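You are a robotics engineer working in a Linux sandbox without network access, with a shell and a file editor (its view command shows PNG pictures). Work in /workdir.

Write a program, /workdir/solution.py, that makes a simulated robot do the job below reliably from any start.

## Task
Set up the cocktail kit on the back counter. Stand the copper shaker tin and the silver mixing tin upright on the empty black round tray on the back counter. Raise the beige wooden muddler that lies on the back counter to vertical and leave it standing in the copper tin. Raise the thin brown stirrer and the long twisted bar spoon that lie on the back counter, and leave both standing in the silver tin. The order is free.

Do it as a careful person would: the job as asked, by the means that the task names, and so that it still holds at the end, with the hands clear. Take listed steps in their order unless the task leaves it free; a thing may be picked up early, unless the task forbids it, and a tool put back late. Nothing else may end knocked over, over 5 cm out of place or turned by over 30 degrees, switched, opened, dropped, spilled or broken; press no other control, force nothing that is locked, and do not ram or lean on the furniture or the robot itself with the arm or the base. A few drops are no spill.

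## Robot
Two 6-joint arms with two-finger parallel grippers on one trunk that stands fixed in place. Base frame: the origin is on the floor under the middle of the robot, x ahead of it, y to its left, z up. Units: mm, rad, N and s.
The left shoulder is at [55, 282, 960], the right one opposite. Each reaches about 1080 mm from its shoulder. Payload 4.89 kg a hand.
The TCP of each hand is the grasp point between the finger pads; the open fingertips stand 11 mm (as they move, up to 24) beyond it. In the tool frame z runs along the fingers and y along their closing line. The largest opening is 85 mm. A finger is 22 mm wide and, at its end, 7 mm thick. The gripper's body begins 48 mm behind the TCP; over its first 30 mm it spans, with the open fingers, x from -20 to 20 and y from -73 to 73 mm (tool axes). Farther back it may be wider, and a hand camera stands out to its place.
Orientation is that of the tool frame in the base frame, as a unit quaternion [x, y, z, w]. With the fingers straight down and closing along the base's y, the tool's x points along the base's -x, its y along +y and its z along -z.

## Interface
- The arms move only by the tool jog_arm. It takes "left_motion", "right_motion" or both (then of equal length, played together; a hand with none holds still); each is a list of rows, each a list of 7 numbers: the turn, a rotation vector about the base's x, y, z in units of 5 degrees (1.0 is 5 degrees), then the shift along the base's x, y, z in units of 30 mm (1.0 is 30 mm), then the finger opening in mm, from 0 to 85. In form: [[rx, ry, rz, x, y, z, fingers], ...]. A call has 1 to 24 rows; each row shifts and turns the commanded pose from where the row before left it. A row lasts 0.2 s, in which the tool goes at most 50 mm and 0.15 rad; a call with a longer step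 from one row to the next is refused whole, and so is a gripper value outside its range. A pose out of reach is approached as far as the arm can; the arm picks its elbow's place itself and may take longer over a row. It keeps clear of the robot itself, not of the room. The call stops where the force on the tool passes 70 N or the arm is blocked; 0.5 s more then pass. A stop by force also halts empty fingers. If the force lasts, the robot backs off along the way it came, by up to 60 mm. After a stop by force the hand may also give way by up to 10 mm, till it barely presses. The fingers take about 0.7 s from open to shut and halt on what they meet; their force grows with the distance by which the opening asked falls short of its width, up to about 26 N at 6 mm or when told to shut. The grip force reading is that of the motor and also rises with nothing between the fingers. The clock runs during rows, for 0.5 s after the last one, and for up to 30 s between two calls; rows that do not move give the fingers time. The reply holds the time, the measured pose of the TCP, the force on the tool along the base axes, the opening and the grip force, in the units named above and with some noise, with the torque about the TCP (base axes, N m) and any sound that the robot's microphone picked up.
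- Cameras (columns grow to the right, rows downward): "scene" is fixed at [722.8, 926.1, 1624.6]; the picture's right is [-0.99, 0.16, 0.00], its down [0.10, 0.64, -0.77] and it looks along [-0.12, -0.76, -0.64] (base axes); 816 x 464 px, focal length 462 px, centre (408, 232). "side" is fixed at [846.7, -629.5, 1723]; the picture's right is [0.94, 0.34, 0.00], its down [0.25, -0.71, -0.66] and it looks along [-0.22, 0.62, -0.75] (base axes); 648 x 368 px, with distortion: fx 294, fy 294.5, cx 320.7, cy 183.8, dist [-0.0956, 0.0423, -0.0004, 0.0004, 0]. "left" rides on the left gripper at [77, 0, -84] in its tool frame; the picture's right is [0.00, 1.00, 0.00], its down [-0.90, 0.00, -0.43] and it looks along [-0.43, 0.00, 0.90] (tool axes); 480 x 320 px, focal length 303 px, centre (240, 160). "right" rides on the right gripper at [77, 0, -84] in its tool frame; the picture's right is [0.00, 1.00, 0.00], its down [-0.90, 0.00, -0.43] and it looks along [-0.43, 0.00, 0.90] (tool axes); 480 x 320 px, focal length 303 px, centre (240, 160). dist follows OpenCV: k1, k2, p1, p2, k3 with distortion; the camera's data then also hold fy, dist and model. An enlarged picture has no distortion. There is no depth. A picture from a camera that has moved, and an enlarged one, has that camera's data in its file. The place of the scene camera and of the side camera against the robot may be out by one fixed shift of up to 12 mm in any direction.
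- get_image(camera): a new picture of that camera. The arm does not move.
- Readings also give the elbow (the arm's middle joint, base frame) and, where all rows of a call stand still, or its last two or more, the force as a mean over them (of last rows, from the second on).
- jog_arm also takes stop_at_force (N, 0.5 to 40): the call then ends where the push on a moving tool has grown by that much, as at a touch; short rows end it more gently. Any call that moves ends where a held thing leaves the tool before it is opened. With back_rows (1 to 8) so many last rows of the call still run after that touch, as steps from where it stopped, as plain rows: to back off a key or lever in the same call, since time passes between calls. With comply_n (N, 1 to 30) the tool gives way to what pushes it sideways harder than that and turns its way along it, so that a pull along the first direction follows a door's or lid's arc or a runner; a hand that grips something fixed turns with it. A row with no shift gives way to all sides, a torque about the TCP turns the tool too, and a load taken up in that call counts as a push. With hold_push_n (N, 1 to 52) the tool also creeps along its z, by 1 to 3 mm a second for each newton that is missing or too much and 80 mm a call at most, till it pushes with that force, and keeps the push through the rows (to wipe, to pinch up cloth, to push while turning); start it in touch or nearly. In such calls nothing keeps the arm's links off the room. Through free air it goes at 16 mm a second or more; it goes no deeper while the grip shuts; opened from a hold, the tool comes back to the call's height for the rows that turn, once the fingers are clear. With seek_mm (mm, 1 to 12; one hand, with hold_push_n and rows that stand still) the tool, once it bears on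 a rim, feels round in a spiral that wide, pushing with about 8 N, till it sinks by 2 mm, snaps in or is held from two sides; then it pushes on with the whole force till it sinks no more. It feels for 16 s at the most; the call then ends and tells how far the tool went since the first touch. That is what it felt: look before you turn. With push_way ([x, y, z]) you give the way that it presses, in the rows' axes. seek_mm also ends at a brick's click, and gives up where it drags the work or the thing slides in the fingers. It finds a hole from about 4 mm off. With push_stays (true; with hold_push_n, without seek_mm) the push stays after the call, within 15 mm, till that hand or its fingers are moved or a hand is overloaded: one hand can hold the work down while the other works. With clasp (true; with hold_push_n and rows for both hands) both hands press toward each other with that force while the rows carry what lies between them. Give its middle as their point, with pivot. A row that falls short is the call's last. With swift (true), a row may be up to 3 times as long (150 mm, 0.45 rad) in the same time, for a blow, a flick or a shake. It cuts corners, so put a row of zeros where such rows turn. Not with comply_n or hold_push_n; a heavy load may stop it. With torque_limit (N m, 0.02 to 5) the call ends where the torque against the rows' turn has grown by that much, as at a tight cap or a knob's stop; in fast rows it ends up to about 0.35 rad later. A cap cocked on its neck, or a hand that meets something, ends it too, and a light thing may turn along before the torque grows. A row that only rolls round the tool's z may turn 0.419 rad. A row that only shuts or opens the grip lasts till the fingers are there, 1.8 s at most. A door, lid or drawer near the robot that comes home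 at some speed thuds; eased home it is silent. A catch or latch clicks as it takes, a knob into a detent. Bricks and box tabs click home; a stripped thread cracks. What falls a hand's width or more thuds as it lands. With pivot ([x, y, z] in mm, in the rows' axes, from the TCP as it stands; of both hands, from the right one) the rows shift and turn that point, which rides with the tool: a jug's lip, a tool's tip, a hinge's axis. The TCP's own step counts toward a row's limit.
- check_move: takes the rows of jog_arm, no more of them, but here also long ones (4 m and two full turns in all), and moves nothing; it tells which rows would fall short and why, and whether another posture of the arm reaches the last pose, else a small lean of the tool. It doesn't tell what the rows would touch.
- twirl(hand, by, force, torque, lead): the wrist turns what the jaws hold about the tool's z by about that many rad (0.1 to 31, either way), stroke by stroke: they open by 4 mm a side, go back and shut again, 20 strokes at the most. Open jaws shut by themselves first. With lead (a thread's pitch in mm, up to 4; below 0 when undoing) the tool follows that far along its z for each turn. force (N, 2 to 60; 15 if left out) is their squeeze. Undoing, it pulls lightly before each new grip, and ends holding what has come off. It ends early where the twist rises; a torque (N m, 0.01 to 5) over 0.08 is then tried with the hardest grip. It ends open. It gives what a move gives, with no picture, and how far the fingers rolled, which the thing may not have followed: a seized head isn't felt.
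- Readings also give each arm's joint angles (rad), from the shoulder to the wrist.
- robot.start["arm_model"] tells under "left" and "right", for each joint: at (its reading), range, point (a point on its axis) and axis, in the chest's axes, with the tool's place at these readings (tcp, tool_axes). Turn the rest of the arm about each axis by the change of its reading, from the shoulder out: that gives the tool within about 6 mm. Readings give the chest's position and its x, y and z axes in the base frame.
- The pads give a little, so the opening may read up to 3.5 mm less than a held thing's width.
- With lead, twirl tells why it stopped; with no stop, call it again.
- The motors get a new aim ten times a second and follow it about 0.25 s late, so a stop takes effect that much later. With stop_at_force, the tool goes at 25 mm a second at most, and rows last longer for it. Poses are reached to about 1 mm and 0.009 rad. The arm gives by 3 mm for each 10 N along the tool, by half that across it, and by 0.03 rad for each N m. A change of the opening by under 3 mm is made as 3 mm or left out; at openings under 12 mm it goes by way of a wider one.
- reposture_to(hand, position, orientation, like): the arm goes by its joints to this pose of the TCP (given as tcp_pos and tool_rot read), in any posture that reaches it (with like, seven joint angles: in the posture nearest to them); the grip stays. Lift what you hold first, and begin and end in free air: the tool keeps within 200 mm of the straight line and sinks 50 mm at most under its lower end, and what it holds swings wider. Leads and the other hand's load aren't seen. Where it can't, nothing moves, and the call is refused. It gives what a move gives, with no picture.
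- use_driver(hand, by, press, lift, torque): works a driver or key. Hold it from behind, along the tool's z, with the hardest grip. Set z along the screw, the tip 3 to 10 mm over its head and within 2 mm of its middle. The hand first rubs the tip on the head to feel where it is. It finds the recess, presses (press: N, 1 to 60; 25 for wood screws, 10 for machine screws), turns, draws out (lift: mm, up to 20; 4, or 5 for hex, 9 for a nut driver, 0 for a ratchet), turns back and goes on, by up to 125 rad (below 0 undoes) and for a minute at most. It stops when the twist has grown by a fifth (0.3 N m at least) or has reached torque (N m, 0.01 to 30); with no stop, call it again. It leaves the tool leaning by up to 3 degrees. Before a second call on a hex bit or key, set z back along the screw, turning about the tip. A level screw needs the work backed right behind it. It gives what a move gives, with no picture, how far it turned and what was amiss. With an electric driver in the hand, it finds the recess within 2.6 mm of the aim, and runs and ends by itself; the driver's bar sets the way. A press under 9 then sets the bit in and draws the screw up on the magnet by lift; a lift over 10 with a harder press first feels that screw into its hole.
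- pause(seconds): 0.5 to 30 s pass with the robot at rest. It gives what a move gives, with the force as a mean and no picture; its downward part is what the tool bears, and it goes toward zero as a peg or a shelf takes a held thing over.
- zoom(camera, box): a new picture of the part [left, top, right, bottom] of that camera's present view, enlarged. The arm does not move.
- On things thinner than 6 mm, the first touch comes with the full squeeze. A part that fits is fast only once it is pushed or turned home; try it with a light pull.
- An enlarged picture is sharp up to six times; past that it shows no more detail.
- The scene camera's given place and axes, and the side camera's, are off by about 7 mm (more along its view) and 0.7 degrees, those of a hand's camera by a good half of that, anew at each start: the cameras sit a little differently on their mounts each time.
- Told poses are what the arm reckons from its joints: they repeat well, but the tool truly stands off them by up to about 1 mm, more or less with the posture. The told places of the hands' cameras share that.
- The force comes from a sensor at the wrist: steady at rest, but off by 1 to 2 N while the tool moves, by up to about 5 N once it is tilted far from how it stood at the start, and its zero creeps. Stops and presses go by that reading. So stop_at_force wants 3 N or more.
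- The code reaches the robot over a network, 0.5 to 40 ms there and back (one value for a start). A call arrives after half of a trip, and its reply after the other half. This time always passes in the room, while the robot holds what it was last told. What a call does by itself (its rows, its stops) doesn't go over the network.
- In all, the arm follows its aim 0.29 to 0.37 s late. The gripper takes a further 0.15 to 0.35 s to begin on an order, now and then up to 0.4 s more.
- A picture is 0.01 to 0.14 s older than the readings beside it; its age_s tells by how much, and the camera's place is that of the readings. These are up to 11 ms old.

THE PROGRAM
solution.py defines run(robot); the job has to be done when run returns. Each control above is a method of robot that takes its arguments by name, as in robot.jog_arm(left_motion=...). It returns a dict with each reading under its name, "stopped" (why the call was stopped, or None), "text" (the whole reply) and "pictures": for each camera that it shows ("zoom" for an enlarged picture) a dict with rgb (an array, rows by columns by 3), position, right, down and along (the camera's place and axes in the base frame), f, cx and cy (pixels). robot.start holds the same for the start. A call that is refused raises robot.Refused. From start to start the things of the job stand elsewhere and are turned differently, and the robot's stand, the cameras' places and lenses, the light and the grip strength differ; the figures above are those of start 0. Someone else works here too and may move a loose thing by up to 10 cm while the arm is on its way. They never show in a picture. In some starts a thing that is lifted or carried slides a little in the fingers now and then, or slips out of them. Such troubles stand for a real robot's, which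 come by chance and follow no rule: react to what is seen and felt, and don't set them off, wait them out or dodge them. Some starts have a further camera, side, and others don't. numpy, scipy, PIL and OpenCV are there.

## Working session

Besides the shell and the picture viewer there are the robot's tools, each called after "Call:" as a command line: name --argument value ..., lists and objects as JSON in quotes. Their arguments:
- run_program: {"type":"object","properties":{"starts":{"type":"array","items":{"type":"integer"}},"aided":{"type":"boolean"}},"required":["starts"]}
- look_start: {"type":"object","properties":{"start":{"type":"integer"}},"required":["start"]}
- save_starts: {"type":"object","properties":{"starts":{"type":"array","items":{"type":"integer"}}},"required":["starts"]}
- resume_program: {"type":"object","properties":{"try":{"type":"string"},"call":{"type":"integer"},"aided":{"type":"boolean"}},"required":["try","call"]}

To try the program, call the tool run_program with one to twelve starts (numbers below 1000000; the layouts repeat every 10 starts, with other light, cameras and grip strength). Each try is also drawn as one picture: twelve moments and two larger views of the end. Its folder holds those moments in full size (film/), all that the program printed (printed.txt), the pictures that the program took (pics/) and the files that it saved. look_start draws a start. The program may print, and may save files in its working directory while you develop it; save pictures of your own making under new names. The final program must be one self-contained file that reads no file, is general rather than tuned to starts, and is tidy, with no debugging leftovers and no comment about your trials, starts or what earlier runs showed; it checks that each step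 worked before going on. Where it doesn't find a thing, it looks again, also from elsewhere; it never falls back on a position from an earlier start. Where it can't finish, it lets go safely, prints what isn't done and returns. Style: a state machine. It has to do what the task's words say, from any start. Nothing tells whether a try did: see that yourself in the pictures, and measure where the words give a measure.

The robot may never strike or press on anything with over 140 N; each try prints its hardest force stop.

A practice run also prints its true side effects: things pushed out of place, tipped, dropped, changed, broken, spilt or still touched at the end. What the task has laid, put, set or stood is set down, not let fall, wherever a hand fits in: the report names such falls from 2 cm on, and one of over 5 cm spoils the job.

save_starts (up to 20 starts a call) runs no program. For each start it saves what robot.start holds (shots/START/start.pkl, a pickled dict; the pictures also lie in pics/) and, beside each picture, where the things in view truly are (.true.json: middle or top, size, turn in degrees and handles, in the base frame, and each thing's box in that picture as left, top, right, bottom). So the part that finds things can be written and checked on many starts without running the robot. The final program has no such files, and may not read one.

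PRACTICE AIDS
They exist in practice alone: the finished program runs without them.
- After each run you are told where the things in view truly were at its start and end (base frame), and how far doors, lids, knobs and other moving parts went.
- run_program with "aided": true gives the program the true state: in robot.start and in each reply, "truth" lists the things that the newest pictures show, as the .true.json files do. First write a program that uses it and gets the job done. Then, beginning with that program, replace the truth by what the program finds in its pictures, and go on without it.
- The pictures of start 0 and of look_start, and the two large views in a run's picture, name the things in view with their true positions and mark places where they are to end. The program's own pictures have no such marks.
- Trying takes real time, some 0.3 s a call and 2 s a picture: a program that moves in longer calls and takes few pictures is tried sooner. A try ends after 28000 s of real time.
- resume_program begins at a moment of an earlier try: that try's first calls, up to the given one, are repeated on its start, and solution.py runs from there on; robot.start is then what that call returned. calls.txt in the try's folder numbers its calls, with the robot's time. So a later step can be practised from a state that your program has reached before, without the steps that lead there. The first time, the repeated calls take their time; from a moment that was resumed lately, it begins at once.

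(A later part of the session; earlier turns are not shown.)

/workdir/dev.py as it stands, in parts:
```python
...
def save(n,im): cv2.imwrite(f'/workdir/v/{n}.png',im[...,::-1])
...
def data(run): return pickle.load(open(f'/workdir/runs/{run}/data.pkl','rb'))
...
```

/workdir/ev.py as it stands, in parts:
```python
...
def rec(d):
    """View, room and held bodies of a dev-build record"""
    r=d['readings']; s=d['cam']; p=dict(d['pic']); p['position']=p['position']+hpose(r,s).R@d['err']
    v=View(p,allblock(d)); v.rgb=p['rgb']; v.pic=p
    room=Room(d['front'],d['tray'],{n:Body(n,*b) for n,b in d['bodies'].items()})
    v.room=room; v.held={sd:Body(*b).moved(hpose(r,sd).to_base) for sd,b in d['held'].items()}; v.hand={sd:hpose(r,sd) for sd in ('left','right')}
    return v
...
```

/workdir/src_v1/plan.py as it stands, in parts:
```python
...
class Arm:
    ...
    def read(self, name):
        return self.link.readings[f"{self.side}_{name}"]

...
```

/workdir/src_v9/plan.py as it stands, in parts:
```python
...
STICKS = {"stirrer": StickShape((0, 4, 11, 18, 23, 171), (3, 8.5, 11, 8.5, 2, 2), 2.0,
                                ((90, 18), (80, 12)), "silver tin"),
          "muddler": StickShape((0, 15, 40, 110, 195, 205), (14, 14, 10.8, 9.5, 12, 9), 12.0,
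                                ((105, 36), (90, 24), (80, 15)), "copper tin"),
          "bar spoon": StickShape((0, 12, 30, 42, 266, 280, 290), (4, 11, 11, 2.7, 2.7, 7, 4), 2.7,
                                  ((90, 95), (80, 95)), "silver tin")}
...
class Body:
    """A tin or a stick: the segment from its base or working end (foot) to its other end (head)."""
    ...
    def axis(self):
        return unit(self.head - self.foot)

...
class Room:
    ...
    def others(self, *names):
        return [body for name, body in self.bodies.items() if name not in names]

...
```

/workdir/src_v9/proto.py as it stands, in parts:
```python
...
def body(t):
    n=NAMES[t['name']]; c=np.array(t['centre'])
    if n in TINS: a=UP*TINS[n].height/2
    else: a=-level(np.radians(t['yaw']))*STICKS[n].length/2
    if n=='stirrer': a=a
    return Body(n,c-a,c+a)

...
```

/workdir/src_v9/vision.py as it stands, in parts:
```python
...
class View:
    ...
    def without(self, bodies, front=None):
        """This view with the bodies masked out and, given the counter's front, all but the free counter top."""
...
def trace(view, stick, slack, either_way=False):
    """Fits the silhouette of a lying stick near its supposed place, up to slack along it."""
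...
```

Call:
run_program --starts '[150,151,152,153,154,155,156,157,158,159,160,161]'

```text
start 150: the program ran to its end; ended at 302 s after 144 calls; force stops 0; side effects: none; picture: runs/027_start150/film.png
truly, at the start (base frame, mm): copper shaker tin middle [686.0, 96.0, 985.0], turned -62.0 degrees; medium round tray middle [724.0, -199.0, 913.0], turned 91.0 degrees; mixing tin middle [831.0, 54.0, 975.0], turned -70.0 degrees; muddler middle [704.0, 299.0, 914.0], turned 74.0 degrees; drink stirrer middle [853.0, 281.0, 902.0], turned 70.0 degrees; bar spoon middle [624.0, 421.0, 904.0], turned -96.0 degrees
truly, at the end (base frame, mm): copper shaker tin middle [681.0, -254.0, 990.0], turned -63.0 degrees; medium round tray middle [724.0, -199.0, 913.0], turned 91.0 degrees; mixing tin middle [766.0, -148.0, 980.0], turned -116.0 degrees; muddler middle [693.0, -254.0, 1011.0], turned 156.0 degrees; drink stirrer middle [771.0, -153.0, 987.0], turned 147.0 degrees; bar spoon middle [796.0, -163.0, 1041.0], turned 142.0 degrees; water glass middle [766.0, -534.0, 1053.0], turned -129.0 degrees; water glass middle [707.0, -584.0, 1053.0], turned -93.0 degrees
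APPROACH: the copper tin has been moved
The cocktail kit is set up.

start 151: the program ran to its end; ended at 273 s after 131 calls; force stops 0; side effects: none; picture: runs/027_start151/film.png
truly, at the start (base frame, mm): copper shaker tin middle [567.0, 70.0, 985.0], turned -124.0 degrees; medium round tray middle [636.0, -351.0, 913.0], turned 3.0 degrees; mixing tin middle [704.0, 16.0, 975.0], turned 77.0 degrees; muddler middle [581.0, 267.0, 914.0], turned -94.0 degrees; drink stirrer middle [721.0, 320.0, 902.0], turned 84.0 degrees; bar spoon middle [660.0, 250.0, 904.0], turned -90.0 degrees; wine glass middle [866.0, 305.0, 1430.0], turned -37.0 degrees; wine glass middle [866.0, 218.0, 1430.0], turned -119.0 degrees; wine glass middle [865.0, 392.0, 1430.0], turned -40.0 degrees; wine glass middle [864.0, 133.0, 1430.0], turned -94.0 degrees
truly, at the end (base frame, mm): copper shaker tin middle [589.0, -400.0, 990.0], turned -123.0 degrees; medium round tray middle [636.0, -351.0, 913.0], turned 3.0 degrees; mixing tin middle [678.0, -295.0, 980.0], turned 77.0 degrees; muddler middle [586.0, -397.0, 1011.0], turned -42.0 degrees; drink stirrer middle [682.0, -303.0, 987.0], turned 144.0 degrees; bar spoon middle [708.0, -309.0, 1041.0], turned 142.0 degrees
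The cocktail kit is set up.

start 152: the program ran to its end; ended at 425 s after 203 calls; force stops 0; side effects: none; picture: runs/027_start152/film.png
truly, at the start (base frame, mm): copper shaker tin middle [631.0, 52.0, 985.0], turned 164.0 degrees; medium round tray middle [693.0, -197.0, 913.0], turned 94.0 degrees; mixing tin middle [811.0, 114.0, 975.0], turned 167.0 degrees; muddler middle [597.0, 396.0, 914.0], turned 94.0 degrees; drink stirrer middle [799.0, 312.0, 902.0], turned 81.0 degrees; bar spoon middle [710.0, 300.0, 904.0], turned -90.0 degrees
truly, at the end (base frame, mm): copper shaker tin middle [648.0, -250.0, 990.0], turned 154.0 degrees; medium round tray middle [693.0, -197.0, 913.0], turned 94.0 degrees; mixing tin middle [733.0, -147.0, 980.0], turned 166.0 degrees; muddler middle [658.0, -260.0, 1012.0], turned 146.0 degrees; drink stirrer middle [742.0, -146.0, 987.0], turned 160.0 degrees; bar spoon middle [760.0, -167.0, 1041.0], turned 158.0 degrees; water glass middle [716.0, -584.0, 1053.0], turned -129.0 degrees
CARRY: the bar spoon slipped out of the fingers
CARRY: the bar spoon slipped out of the fingers
The cocktail kit is set up.

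start 153: the program ran to its end; ended at 280 s after 131 calls; force stops 0; side effects: none; picture: runs/027_start153/film.png
truly, at the start (base frame, mm): copper shaker tin middle [598.0, 28.0, 985.0], turned -42.0 degrees; medium round tray middle [665.0, -270.0, 913.0], turned -90.0 degrees; mixing tin middle [762.0, 122.0, 975.0], turned 7.0 degrees; muddler middle [537.0, 236.0, 914.0], turned 106.0 degrees; drink stirrer middle [745.0, 360.0, 902.0], turned 116.0 degrees; bar spoon middle [643.0, 398.0, 904.0], turned -90.0 degrees
truly, at the end (base frame, mm): copper shaker tin middle [620.0, -322.0, 990.0], turned -39.0 degrees; medium round tray middle [665.0, -270.0, 913.0], turned -90.0 degrees; mixing tin middle [705.0, -218.0, 980.0], turned -16.0 degrees; muddler middle [634.0, -320.0, 1011.0], turned 153.0 degrees; drink stirrer middle [716.0, -210.0, 988.0], turned 159.0 degrees; bar spoon middle [730.0, -239.0, 1041.0], turned 153.0 degrees; water glass middle [666.0, -584.0, 1053.0], turned -129.0 degrees
The cocktail kit is set up.

start 154: the program ran to its end; ended at 303 s after 149 calls; force stops 0; side effects: none; picture: runs/027_start154/film.png
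truly, at the start (base frame, mm): copper shaker tin middle [626.0, 28.0, 985.0], turned -64.0 degrees; medium round tray middle [680.0, -273.0, 913.0], turned -3.0 degrees; mixing tin middle [772.0, 9.0, 975.0], turned -135.0 degrees; muddler middle [585.0, 434.0, 914.0], turned 108.0 degrees; drink stirrer middle [784.0, 352.0, 902.0], turned 64.0 degrees; bar spoon middle [690.0, 209.0, 904.0], turned 9.0 degrees
truly, at the end (base frame, mm): copper shaker tin middle [633.0, -323.0, 990.0], turned -65.0 degrees; medium round tray middle [680.0, -273.0, 913.0], turned -3.0 degrees; mixing tin middle [724.0, -217.0, 980.0], turned -134.0 degrees; muddler middle [644.0, -327.0, 1011.0], turned 147.0 degrees; drink stirrer middle [727.0, -232.0, 988.0], turned 154.0 degrees; bar spoon middle [756.0, -226.0, 1041.0], turned -27.0 degrees; water glass middle [716.0, -584.0, 1053.0], turned -129.0 degrees
APPROACH: the stirrer has been moved
The cocktail kit is set up.

start 155: the program ran to its end; ended at 296 s after 133 calls; force stops 0; side effects: none; picture: runs/027_start155/film.png
truly, at the start (base frame, mm): copper shaker tin middle [589.0, 55.0, 985.0], turned -156.0 degrees; medium round tray middle [715.0, -220.0, 913.0], turned -90.0 degrees; mixing tin middle [731.0, 114.0, 975.0], turned -37.0 degrees; muddler middle [623.0, 236.0, 913.0], turned -6.0 degrees; drink stirrer middle [778.0, 302.0, 902.0], turned 84.0 degrees; bar spoon middle [685.0, 434.0, 904.0], turned -178.0 degrees
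truly, at the end (base frame, mm): copper shaker tin middle [668.0, -271.0, 990.0], turned -155.0 degrees; medium round tray middle [715.0, -220.0, 913.0], turned -90.0 degrees; mixing tin middle [755.0, -166.0, 980.0], turned -63.0 degrees; muddler middle [678.0, -276.0, 1011.0], turned 150.0 degrees; drink stirrer middle [759.0, -174.0, 987.0], turned 150.0 degrees; bar spoon middle [786.0, -176.0, 1041.0], turned 150.0 degrees; water glass middle [716.0, -534.0, 1053.0], turned -129.0 degrees; water glass middle [657.0, -584.0, 1053.0], turned -93.0 degrees
The cocktail kit is set up.

start 156: the program ran to its end; ended at 324 s after 153 calls; force stops 0; side effects: none; picture: runs/027_start156/film.png
truly, at the start (base frame, mm): copper shaker tin middle [616.0, -8.0, 985.0], turned 100.0 degrees; medium round tray middle [715.0, -270.0, 913.0], turned -90.0 degrees; mixing tin middle [762.0, -24.0, 975.0], turned -15.0 degrees; muddler middle [603.0, 158.0, 914.0], turned -120.0 degrees; drink stirrer middle [766.0, 161.0, 902.0], turned 154.0 degrees; bar spoon middle [694.0, 460.0, 904.0], turned 80.0 degrees
truly, at the end (base frame, mm): copper shaker tin middle [667.0, -320.0, 990.0], turned 101.0 degrees; medium round tray middle [715.0, -270.0, 913.0], turned -90.0 degrees; mixing tin middle [755.0, -217.0, 980.0], turned -12.0 degrees; muddler middle [681.0, -323.0, 1011.0], turned 157.0 degrees; drink stirrer middle [766.0, -214.0, 987.0], turned 147.0 degrees; bar spoon middle [781.0, -237.0, 1041.0], turned 154.0 degrees; water glass middle [716.0, -584.0, 1053.0], turned -129.0 degrees
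CARRY: the bar spoon slipped out of the fingers
The cocktail kit is set up.

start 157: the program ran to its end; ended at 268 s after 130 calls; force stops 0; side effects: none; picture: runs/027_start157/film.png
truly, at the start (base frame, mm): copper shaker tin middle [598.0, -17.0, 985.0], turned -165.0 degrees; medium round tray middle [665.0, -270.0, 913.0], turned -90.0 degrees; mixing tin middle [753.0, 18.0, 975.0], turned -143.0 degrees; muddler middle [560.0, 244.0, 914.0], turned 73.0 degrees; drink stirrer middle [754.0, 214.0, 902.0], turned -92.0 degrees; bar spoon middle [660.0, 300.0, 904.0], turned -90.0 degrees
truly, at the end (base frame, mm): copper shaker tin middle [617.0, -322.0, 990.0], turned -170.0 degrees; medium round tray middle [665.0, -270.0, 913.0], turned -90.0 degrees; mixing tin middle [706.0, -219.0, 980.0], turned -141.0 degrees; muddler middle [630.0, -325.0, 1011.0], turned 157.0 degrees; drink stirrer middle [709.0, -228.0, 987.0], turned 148.0 degrees; bar spoon middle [734.0, -235.0, 1041.0], turned 141.0 degrees; water glass middle [666.0, -584.0, 1053.0], turned -129.0 degrees
The cocktail kit is set up.

start 158: the program ran to its end; ended at 303 s after 146 calls; force stops 0; side effects: none; picture: runs/027_start158/film.png
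truly, at the start (base frame, mm): copper shaker tin middle [638.0, 62.0, 985.0], turned -21.0 degrees; medium round tray middle [715.0, -270.0, 913.0], turned -90.0 degrees; mixing tin middle [808.0, -4.0, 975.0], turned -109.0 degrees; muddler middle [629.0, 212.0, 914.0], turned 143.0 degrees; drink stirrer middle [750.0, 329.0, 902.0], turned 4.0 degrees; bar spoon middle [677.0, 507.0, 904.0], turned -136.0 degrees
truly, at the end (base frame, mm): copper shaker tin middle [669.0, -325.0, 990.0], turned -14.0 degrees; medium round tray middle [715.0, -270.0, 913.0], turned -90.0 degrees; mixing tin middle [754.0, -218.0, 980.0], turned -107.0 degrees; muddler middle [684.0, -326.0, 1011.0], turned 155.0 degrees; drink stirrer middle [764.0, -215.0, 987.0], turned 153.0 degrees; bar spoon middle [779.0, -240.0, 1041.0], turned 153.0 degrees; water glass middle [716.0, -584.0, 1053.0], turned -129.0 degrees
APPROACH: the copper tin has been moved
The cocktail kit is set up.

start 159: the program ran to its end; ended at 490 s after 240 calls; force stops 0; side effects: none; picture: runs/027_start159/film.png
truly, at the start (base frame, mm): copper shaker tin middle [615.0, -31.0, 985.0], turned 98.0 degrees; medium round tray middle [665.0, -270.0, 913.0], turned -90.0 degrees; mixing tin middle [747.0, 10.0, 975.0], turned -73.0 degrees; muddler middle [545.0, 355.0, 914.0], turned 69.0 degrees; drink stirrer middle [600.0, 150.0, 902.0], turned -162.0 degrees; bar spoon middle [659.0, 432.0, 904.0], turned -93.0 degrees
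truly, at the end (base frame, mm): copper shaker tin middle [616.0, -321.0, 990.0], turned 103.0 degrees; medium round tray middle [665.0, -270.0, 913.0], turned -90.0 degrees; mixing tin middle [704.0, -217.0, 980.0], turned -70.0 degrees; muddler middle [631.0, -322.0, 1011.0], turned 155.0 degrees; drink stirrer middle [712.0, -216.0, 987.0], turned 151.0 degrees; bar spoon middle [731.0, -235.0, 1041.0], turned 157.0 degrees; water glass middle [666.0, -584.0, 1053.0], turned -129.0 degrees
CARRY: the copper tin has slid in the fingers
CARRY: the muddler slipped out of the fingers
CARRY: the bar spoon slipped out of the fingers
GRASP: the fingers did not get hold of the bar spoon
The cocktail kit is set up.

start 160: the program ran to its end; ended at 361 s after 172 calls; force stops 0; side effects: none; picture: runs/027_start160/film.png
truly, at the start (base frame, mm): copper shaker tin middle [686.0, 96.0, 985.0], turned -62.0 degrees; medium round tray middle [724.0, -199.0, 913.0], turned 91.0 degrees; mixing tin middle [831.0, 54.0, 975.0], turned -70.0 degrees; muddler middle [704.0, 299.0, 914.0], turned 74.0 degrees; drink stirrer middle [853.0, 281.0, 902.0], turned 70.0 degrees; bar spoon middle [624.0, 421.0, 904.0], turned -96.0 degrees
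truly, at the end (base frame, mm): copper shaker tin middle [680.0, -251.0, 990.0], turned -57.0 degrees; medium round tray middle [724.0, -199.0, 913.0], turned 91.0 degrees; mixing tin middle [769.0, -142.0, 980.0], turned -117.0 degrees; muddler middle [693.0, -256.0, 1011.0], turned 148.0 degrees; drink stirrer middle [782.0, -140.0, 989.0], turned 147.0 degrees; bar spoon middle [798.0, -157.0, 1040.0], turned 157.0 degrees; water glass middle [766.0, -534.0, 1053.0], turned -129.0 degrees; water glass middle [707.0, -583.0, 1053.0], turned -93.0 degrees
CARRY: the stirrer slipped out of the fingers
CARRY: the muddler slipped out of the fingers
The cocktail kit is set up.

start 161: the program ran to its end; ended at 305 s after 148 calls; force stops 0; side effects: none; picture: runs/027_start161/film.png
truly, at the start (base frame, mm): copper shaker tin middle [567.0, 70.0, 985.0], turned -124.0 degrees; medium round tray middle [636.0, -351.0, 913.0], turned 3.0 degrees; mixing tin middle [704.0, 16.0, 975.0], turned 77.0 degrees; muddler middle [581.0, 267.0, 914.0], turned -94.0 degrees; drink stirrer middle [721.0, 320.0, 902.0], turned 84.0 degrees; bar spoon middle [660.0, 250.0, 904.0], turned -90.0 degrees
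truly, at the end (base frame, mm): copper shaker tin middle [594.0, -402.0, 990.0], turned -122.0 degrees; medium round tray middle [636.0, -351.0, 913.0], turned 3.0 degrees; mixing tin middle [678.0, -300.0, 980.0], turned 86.0 degrees; muddler middle [594.0, -396.0, 1011.0], turned -33.0 degrees; drink stirrer middle [683.0, -305.0, 987.0], turned 149.0 degrees; bar spoon middle [711.0, -305.0, 1042.0], turned 153.0 degrees
CARRY: the silver tin has slid in the fingers
The cocktail kit is set up.
```

```bash
cd /workdir; python3 - <<'E'
from PIL import Image, ImageDraw
import glob
W=Image.new('RGB',(4*360,3*300))
for k,s in enumerate(range(150,162)):
    f=sorted(glob.glob(f'runs/027_start{s}/pics/*_right.png'))[-1]
    im=Image.open(f).convert('RGB').rotate(180).crop((90,40,390,320)).resize((360,300)).point(lambda v:255*(v/255)**0.7)
    ImageDraw.Draw(im).text((4,4),str(s),fill=(255,255,0)); W.paste(im,(k%4*360,k//4*300))
W.save('v/a.png')
E
cmp solution.py runs/027_start150/solution.py && echo "solution.py is the file that ran"
python3 - <<'E'
import math
R={150:((681,-254),(724,-199),(766,-148),(693,-254),(771,-153),(796,-163)),151:((589,-400),(636,-351),(678,-295),(586,-397),(682,-303),(708,-309)),152:((648,-250),(693,-197),(733,-147),(658,-260),(742,-146),(760,-167)),153:((620,-322),(665,-270),(705,-218),(634,-320),(716,-210),(730,-239)),154:((633,-323),(680,-273),(724,-217),(644,-327),(727,-232),(756,-226)),155:((668,-271),(715,-220),(755,-166),(678,-276),(759,-174),(786,-176)),156:((667,-320),(715,-270),(755,-217),(681,-323),(766,-214),(781,-237)),157:((617,-322),(665,-270),(706,-219),(630,-325),(709,-228),(734,-235)),158:((669,-325),(715,-270),(754,-218),(684,-326),(764,-215),(779,-240)),159:((616,-321),(665,-270),(704,-217),(631,-322),(712,-216),(731,-235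)),160:((680,-251),(724,-199),(769,-142),(693,-256),(782,-140),(798,-157)),161:((594,-402),(636,-351),(678,-300),(594,-396),(683,-305),(711,-305))}
for n,(a,b) in {'copper-tray':(0,1),'silver-tray':(2,1),'muddler-copper':(3,0),'stirrer-silver':(4,2),'spoon-silver':(5,2)}.items(): print(n,'max %.0f mm'%max(math.dist(r[a],r[b]) for r in R.values()))
E
```

```text
solution.py is the file that ran
copper-tray max 72 mm
silver-tray max 73 mm
muddler-copper max 15 mm
stirrer-silver max 15 mm
spoon-silver max 34 mm
```

View /workdir/v/a.png

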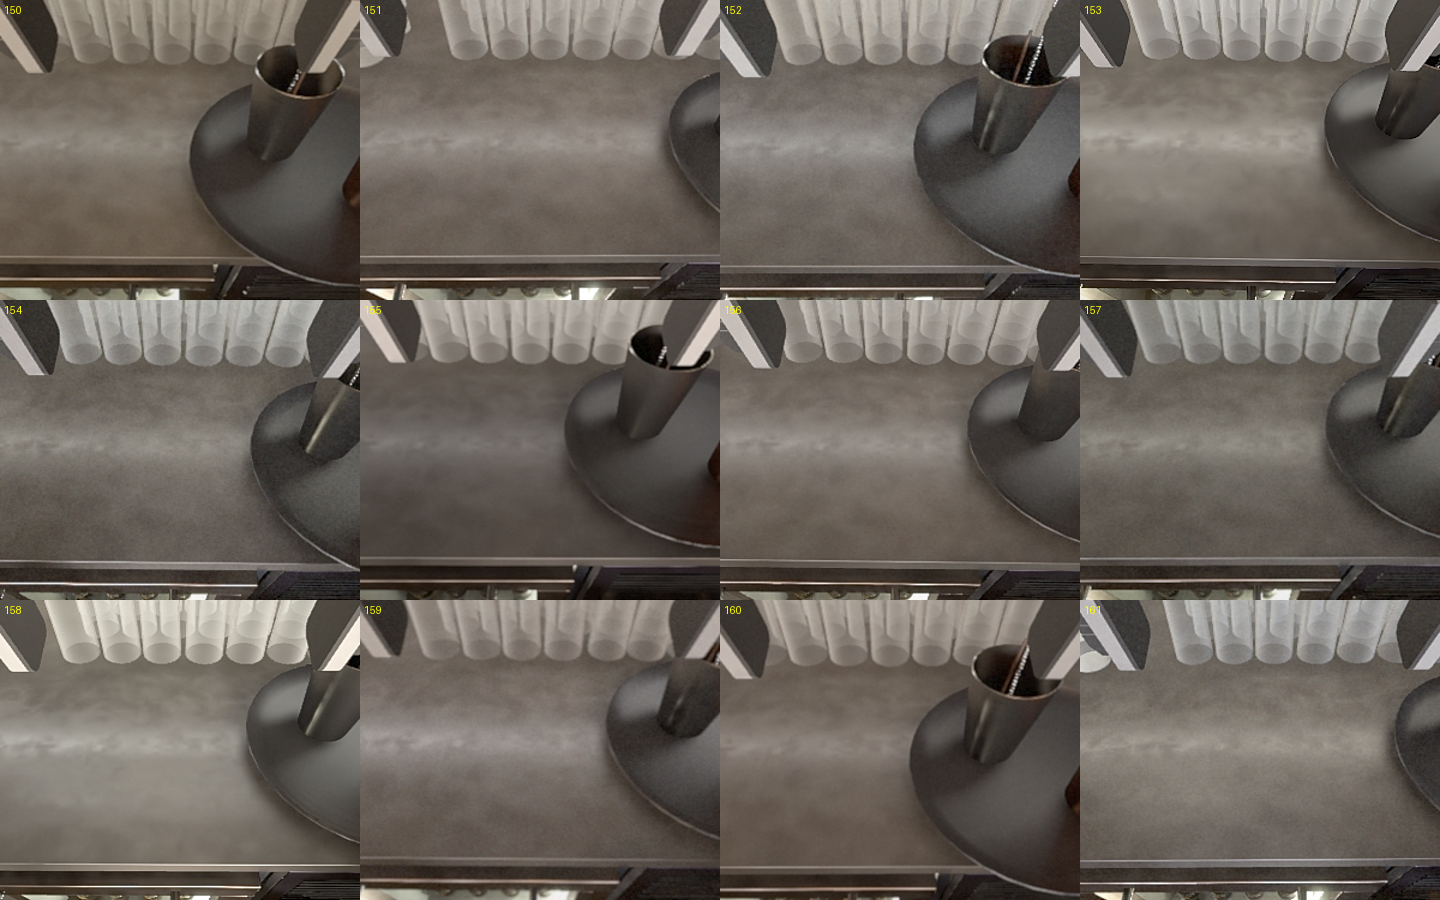

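View /workdir/runs/027_start154/film.png

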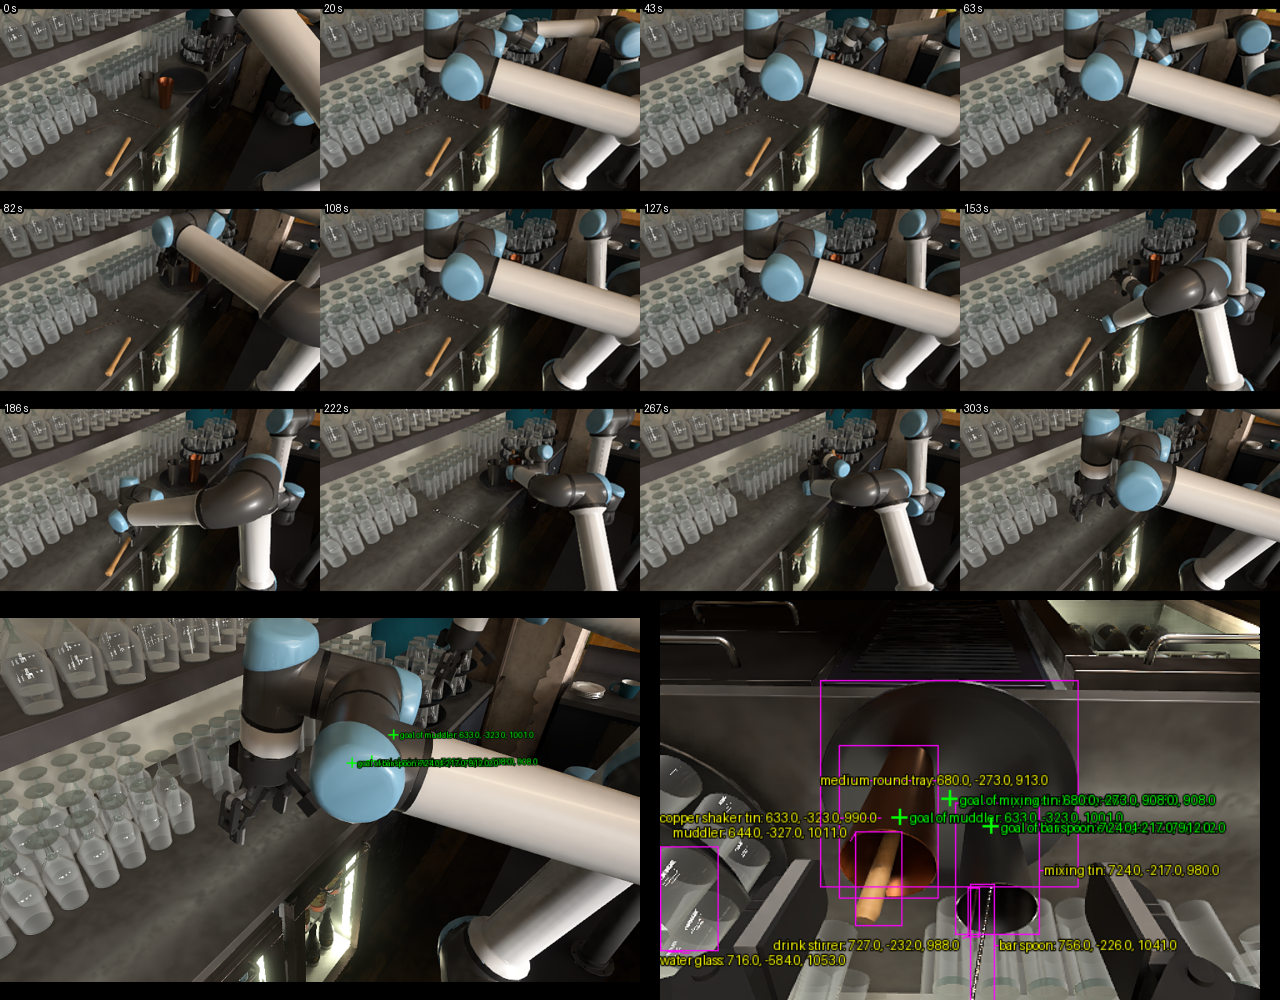

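```bash
cd /workdir && python3 - <<'E'
from PIL import Image, ImageDraw
import glob
W=Image.new('RGB',(4*360,3*300))
for k,s in enumerate(range(150,162)):
    f=sorted(glob.glob(f'runs/027_start{s}/pics/*_right.png'))[-2]
    im=Image.open(f).convert('RGB').rotate(180).crop((90,0,450,300)).point(lambda v:255*(v/255)**0.7)
    ImageDraw.Draw(im).text((4,4),str(s),fill=(255,255,0)); W.paste(im,(k%4*360,k//4*300))
W.save('v/a.png')
E
```

```text
(no output)
```

View /workdir/v/a.png

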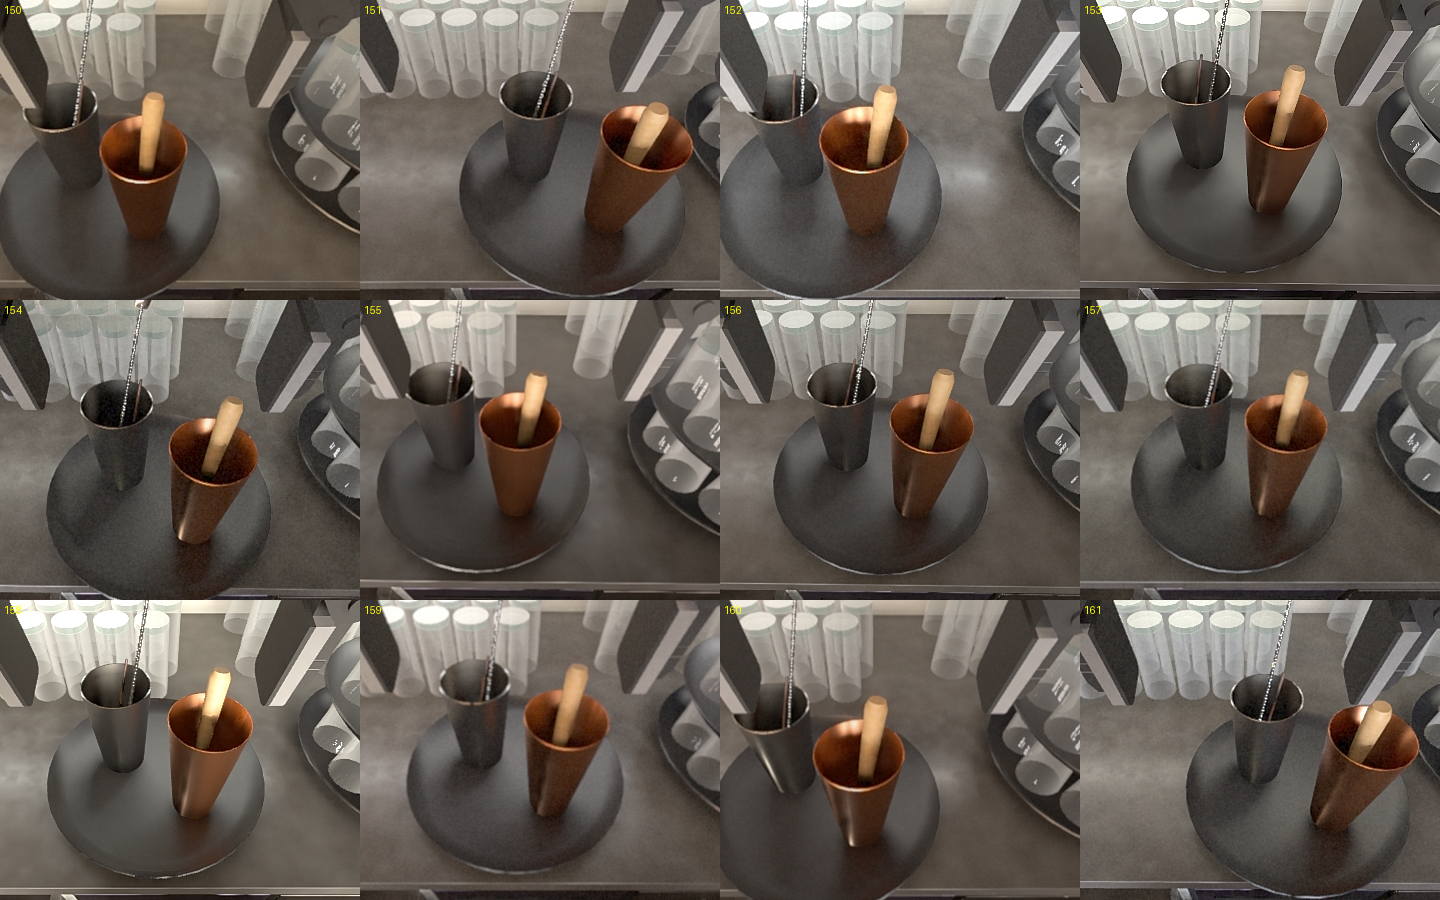

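```bash
cd /workdir && python3 - <<'E'
from PIL import Image
import glob
W=Image.new('RGB',(1440,640))
for r,s in enumerate((154,144)):
    run=glob.glob(f'runs/02?_start{s}')[0]
    R=sorted(glob.glob(run+'/pics/*_right.png')); L=sorted(glob.glob(run+'/pics/*_left.png'))
    for c,f in enumerate((L[-4],R[-4],R[-3])):
        W.paste(Image.open(f).convert('RGB').rotate(180).point(lambda v:255*(v/255)**0.7),(c*480,r*320))
W.save('v/a.png')
E
```

```text
(no output)
```

View /workdir/v/a.png

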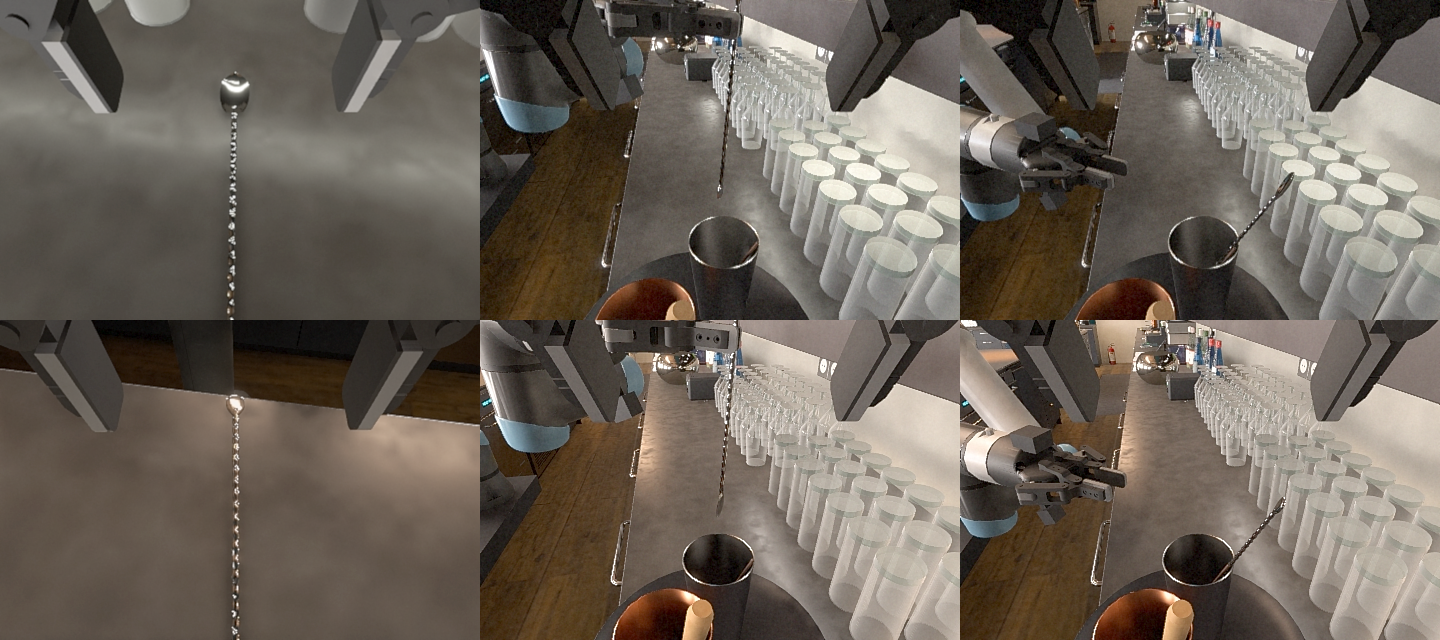

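```bash
cd /workdir; cat > t54.py <<'E'
from ev import *
import collections
C=collections.Counter(); bad=[]
for f in sorted(x for a in sys.argv[1:] for x in glob.glob(f'runs/{a}_*/log.txt')):
    run=f.split('/')[1]; L=open(f).read().split('\n'); D=data(run); cur=None
    for i,l in enumerate(L):
        if l.startswith('=='): cur=l.split("'")[3] if l.startswith('== APPROACH') and ('StandStick' in l or 'LayAside' in l) else None; k=0
        elif cur in STICKS and l.startswith('  pic'):
            k+=1
            if k>1 or not L[i+1].strip().startswith('find_again'): continue
            v=rec(D[int(l.split()[1])]); b=v.room.bodies[cur]
            w=v.without(v.room.others(cur),v.room.front if STICKS[cur].thin else None)
            for tag,prior in (('right',b),('wrong',Body(cur,b.head,b.foot))):
                s=trace(w,prior,30,either_way=True); ok=s.body.axis@b.axis>0
                C[cur[:3],tag,bool(ok)]+=1
                if not ok and tag=='right': bad.append(f'{run[1:3]}/{run.split("start")[1]}:{cur[:3]}')
print({n:f"kept {C[n,'right',True]} flipped {C[n,'right',False]} | corrected {C[n,'wrong',True]} not {C[n,'wrong',False]}" for n in('sti','mud','bar')},*bad)
E
(timeout 570 python3 t54.py 020 021 022 > /tmp/a.txt 2>&1 & timeout 570 python3 t54.py 023 024 025 > /tmp/b.txt 2>&1; wait); cat /tmp/a.txt /tmp/b.txt | cut -c1-900
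```

```text
{'sti': 'kept 58 flipped 0 | corrected 58 not 0', 'mud': 'kept 44 flipped 0 | corrected 44 not 0', 'bar': 'kept 51 flipped 1 | corrected 50 not 2'} 20/84:bar
{'sti': 'kept 43 flipped 0 | corrected 42 not 1', 'mud': 'kept 47 flipped 0 | corrected 47 not 0', 'bar': 'kept 45 flipped 1 | corrected 44 not 2'} 23/209:bar
```

```bash
cd /workdir && cat > t55.py <<'E'
from ev import *
R=[]
for f in sorted(x for a in sys.argv[1:] for x in glob.glob(f'runs/{a}_*/log.txt')):
    run=f.split('/')[1]; L=open(f).read().split('\n'); D=data(run); cur=None
    for i,l in enumerate(L):
        if l.startswith('=='): cur=l.split("'")[3] if l.startswith('== APPROACH') and ('StandStick' in l or 'LayAside' in l) else None; k=0
        elif cur in STICKS and l.startswith('  pic'):
            k+=1
            if k>1 or not L[i+1].strip().startswith('find_again'): continue
            v=rec(D[int(l.split()[1])]); b=v.room.bodies[cur]
            w=v.without(v.room.others(cur),v.room.front if STICKS[cur].thin else None)
            R.append((cur,trace(w,b,30).score,trace(w,Body(cur,b.head,b.foot),30).score))
for n in STICKS:
    d=np.array([a-b for m,a,b in R if m==n]); print(n,len(d),'right minus wrong score: min',np.sort(d)[:4].round(3),'quartiles',np.percentile(d,[25,50,75]).round(3))
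E
(timeout 570 python3 t55.py 020 021 022 > /tmp/a.txt 2>&1 & timeout 570 python3 t55.py 023 024 025 > /tmp/b.txt 2>&1; wait); cat /tmp/a.txt /tmp/b.txt | cut -c1-300
```

```text
stirrer 58 right minus wrong score: min [0.131 0.395 0.398 0.423] quartiles [0.521 0.537 0.562]
muddler 44 right minus wrong score: min [-0.012  0.035  0.04   0.066] quartiles [0.076 0.078 0.081]
bar spoon 52 right minus wrong score: min [-0.042 -0.005  0.001  0.001] quartiles [0.267 0.3   0.322]
stirrer 43 right minus wrong score: min [-0.224 -0.001  0.081  0.415] quartiles [0.47  0.523 0.557]
muddler 47 right minus wrong score: min [-0.037  0.032  0.069  0.071] quartiles [0.076 0.078 0.08 ]
bar spoon 46 right minus wrong score: min [-0.025 -0.005 -0.001  0.   ] quartiles [0.22  0.302 0.327]
```

```bash
cd /workdir && md5sum solution.py && wc -l solution.py && python3 -c "import ast;ast.parse(open('solution.py').read());print('parses')" && grep -nE "open\(|truth|pickle|imread|imwrite|np\.load|np\.save" solution.py | head; ls; ls -d */ | head -40
```

```text
1611d6edc5370648d5bd47e991e0059e  solution.py
1789 solution.py
parses
__pycache__
build.sh
cal.py
cross.py
dev.py
edit.py
ev.py
final_candidate.py
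fuzz.py
lib0.py
m1.py
m1h.py
m2.py
mock.py
mock2.py
mont.py
pics
runs
shift.py
shots
solution.py
src
src_v1
src_v2
src_v3
src_v4
src_v5
src_v6
src_v7
src_v8
src_v9
st.py
st2.py
start0
summ.py
t10.py
t11.py
t12.py
t2.py
t20.py
t21.py
t22.py
t23.py
t24.py
t25.py
t26.py
t27.py
t28.py
t29.py
t3.py
t30.py
t31.py
t32.py
t33.py
t34.py
t35.py
t4.py
t40.py
t41.py
t42.py
t43.py
t44.py
t45.py
t46.py
t47.py
t48.py
t49.py
t5.py
t50.py
t51.py
t52.py
t53.py
t54.py
t55.py
t6.py
t7.py
t8.py
t9.py
t_kin.py
v
__pycache__/
pics/
runs/
shots/
src/
src_v1/
src_v2/
src_v3/
src_v4/
src_v5/
src_v6/
src_v7/
src_v8/
src_v9/
start0/
v/
```

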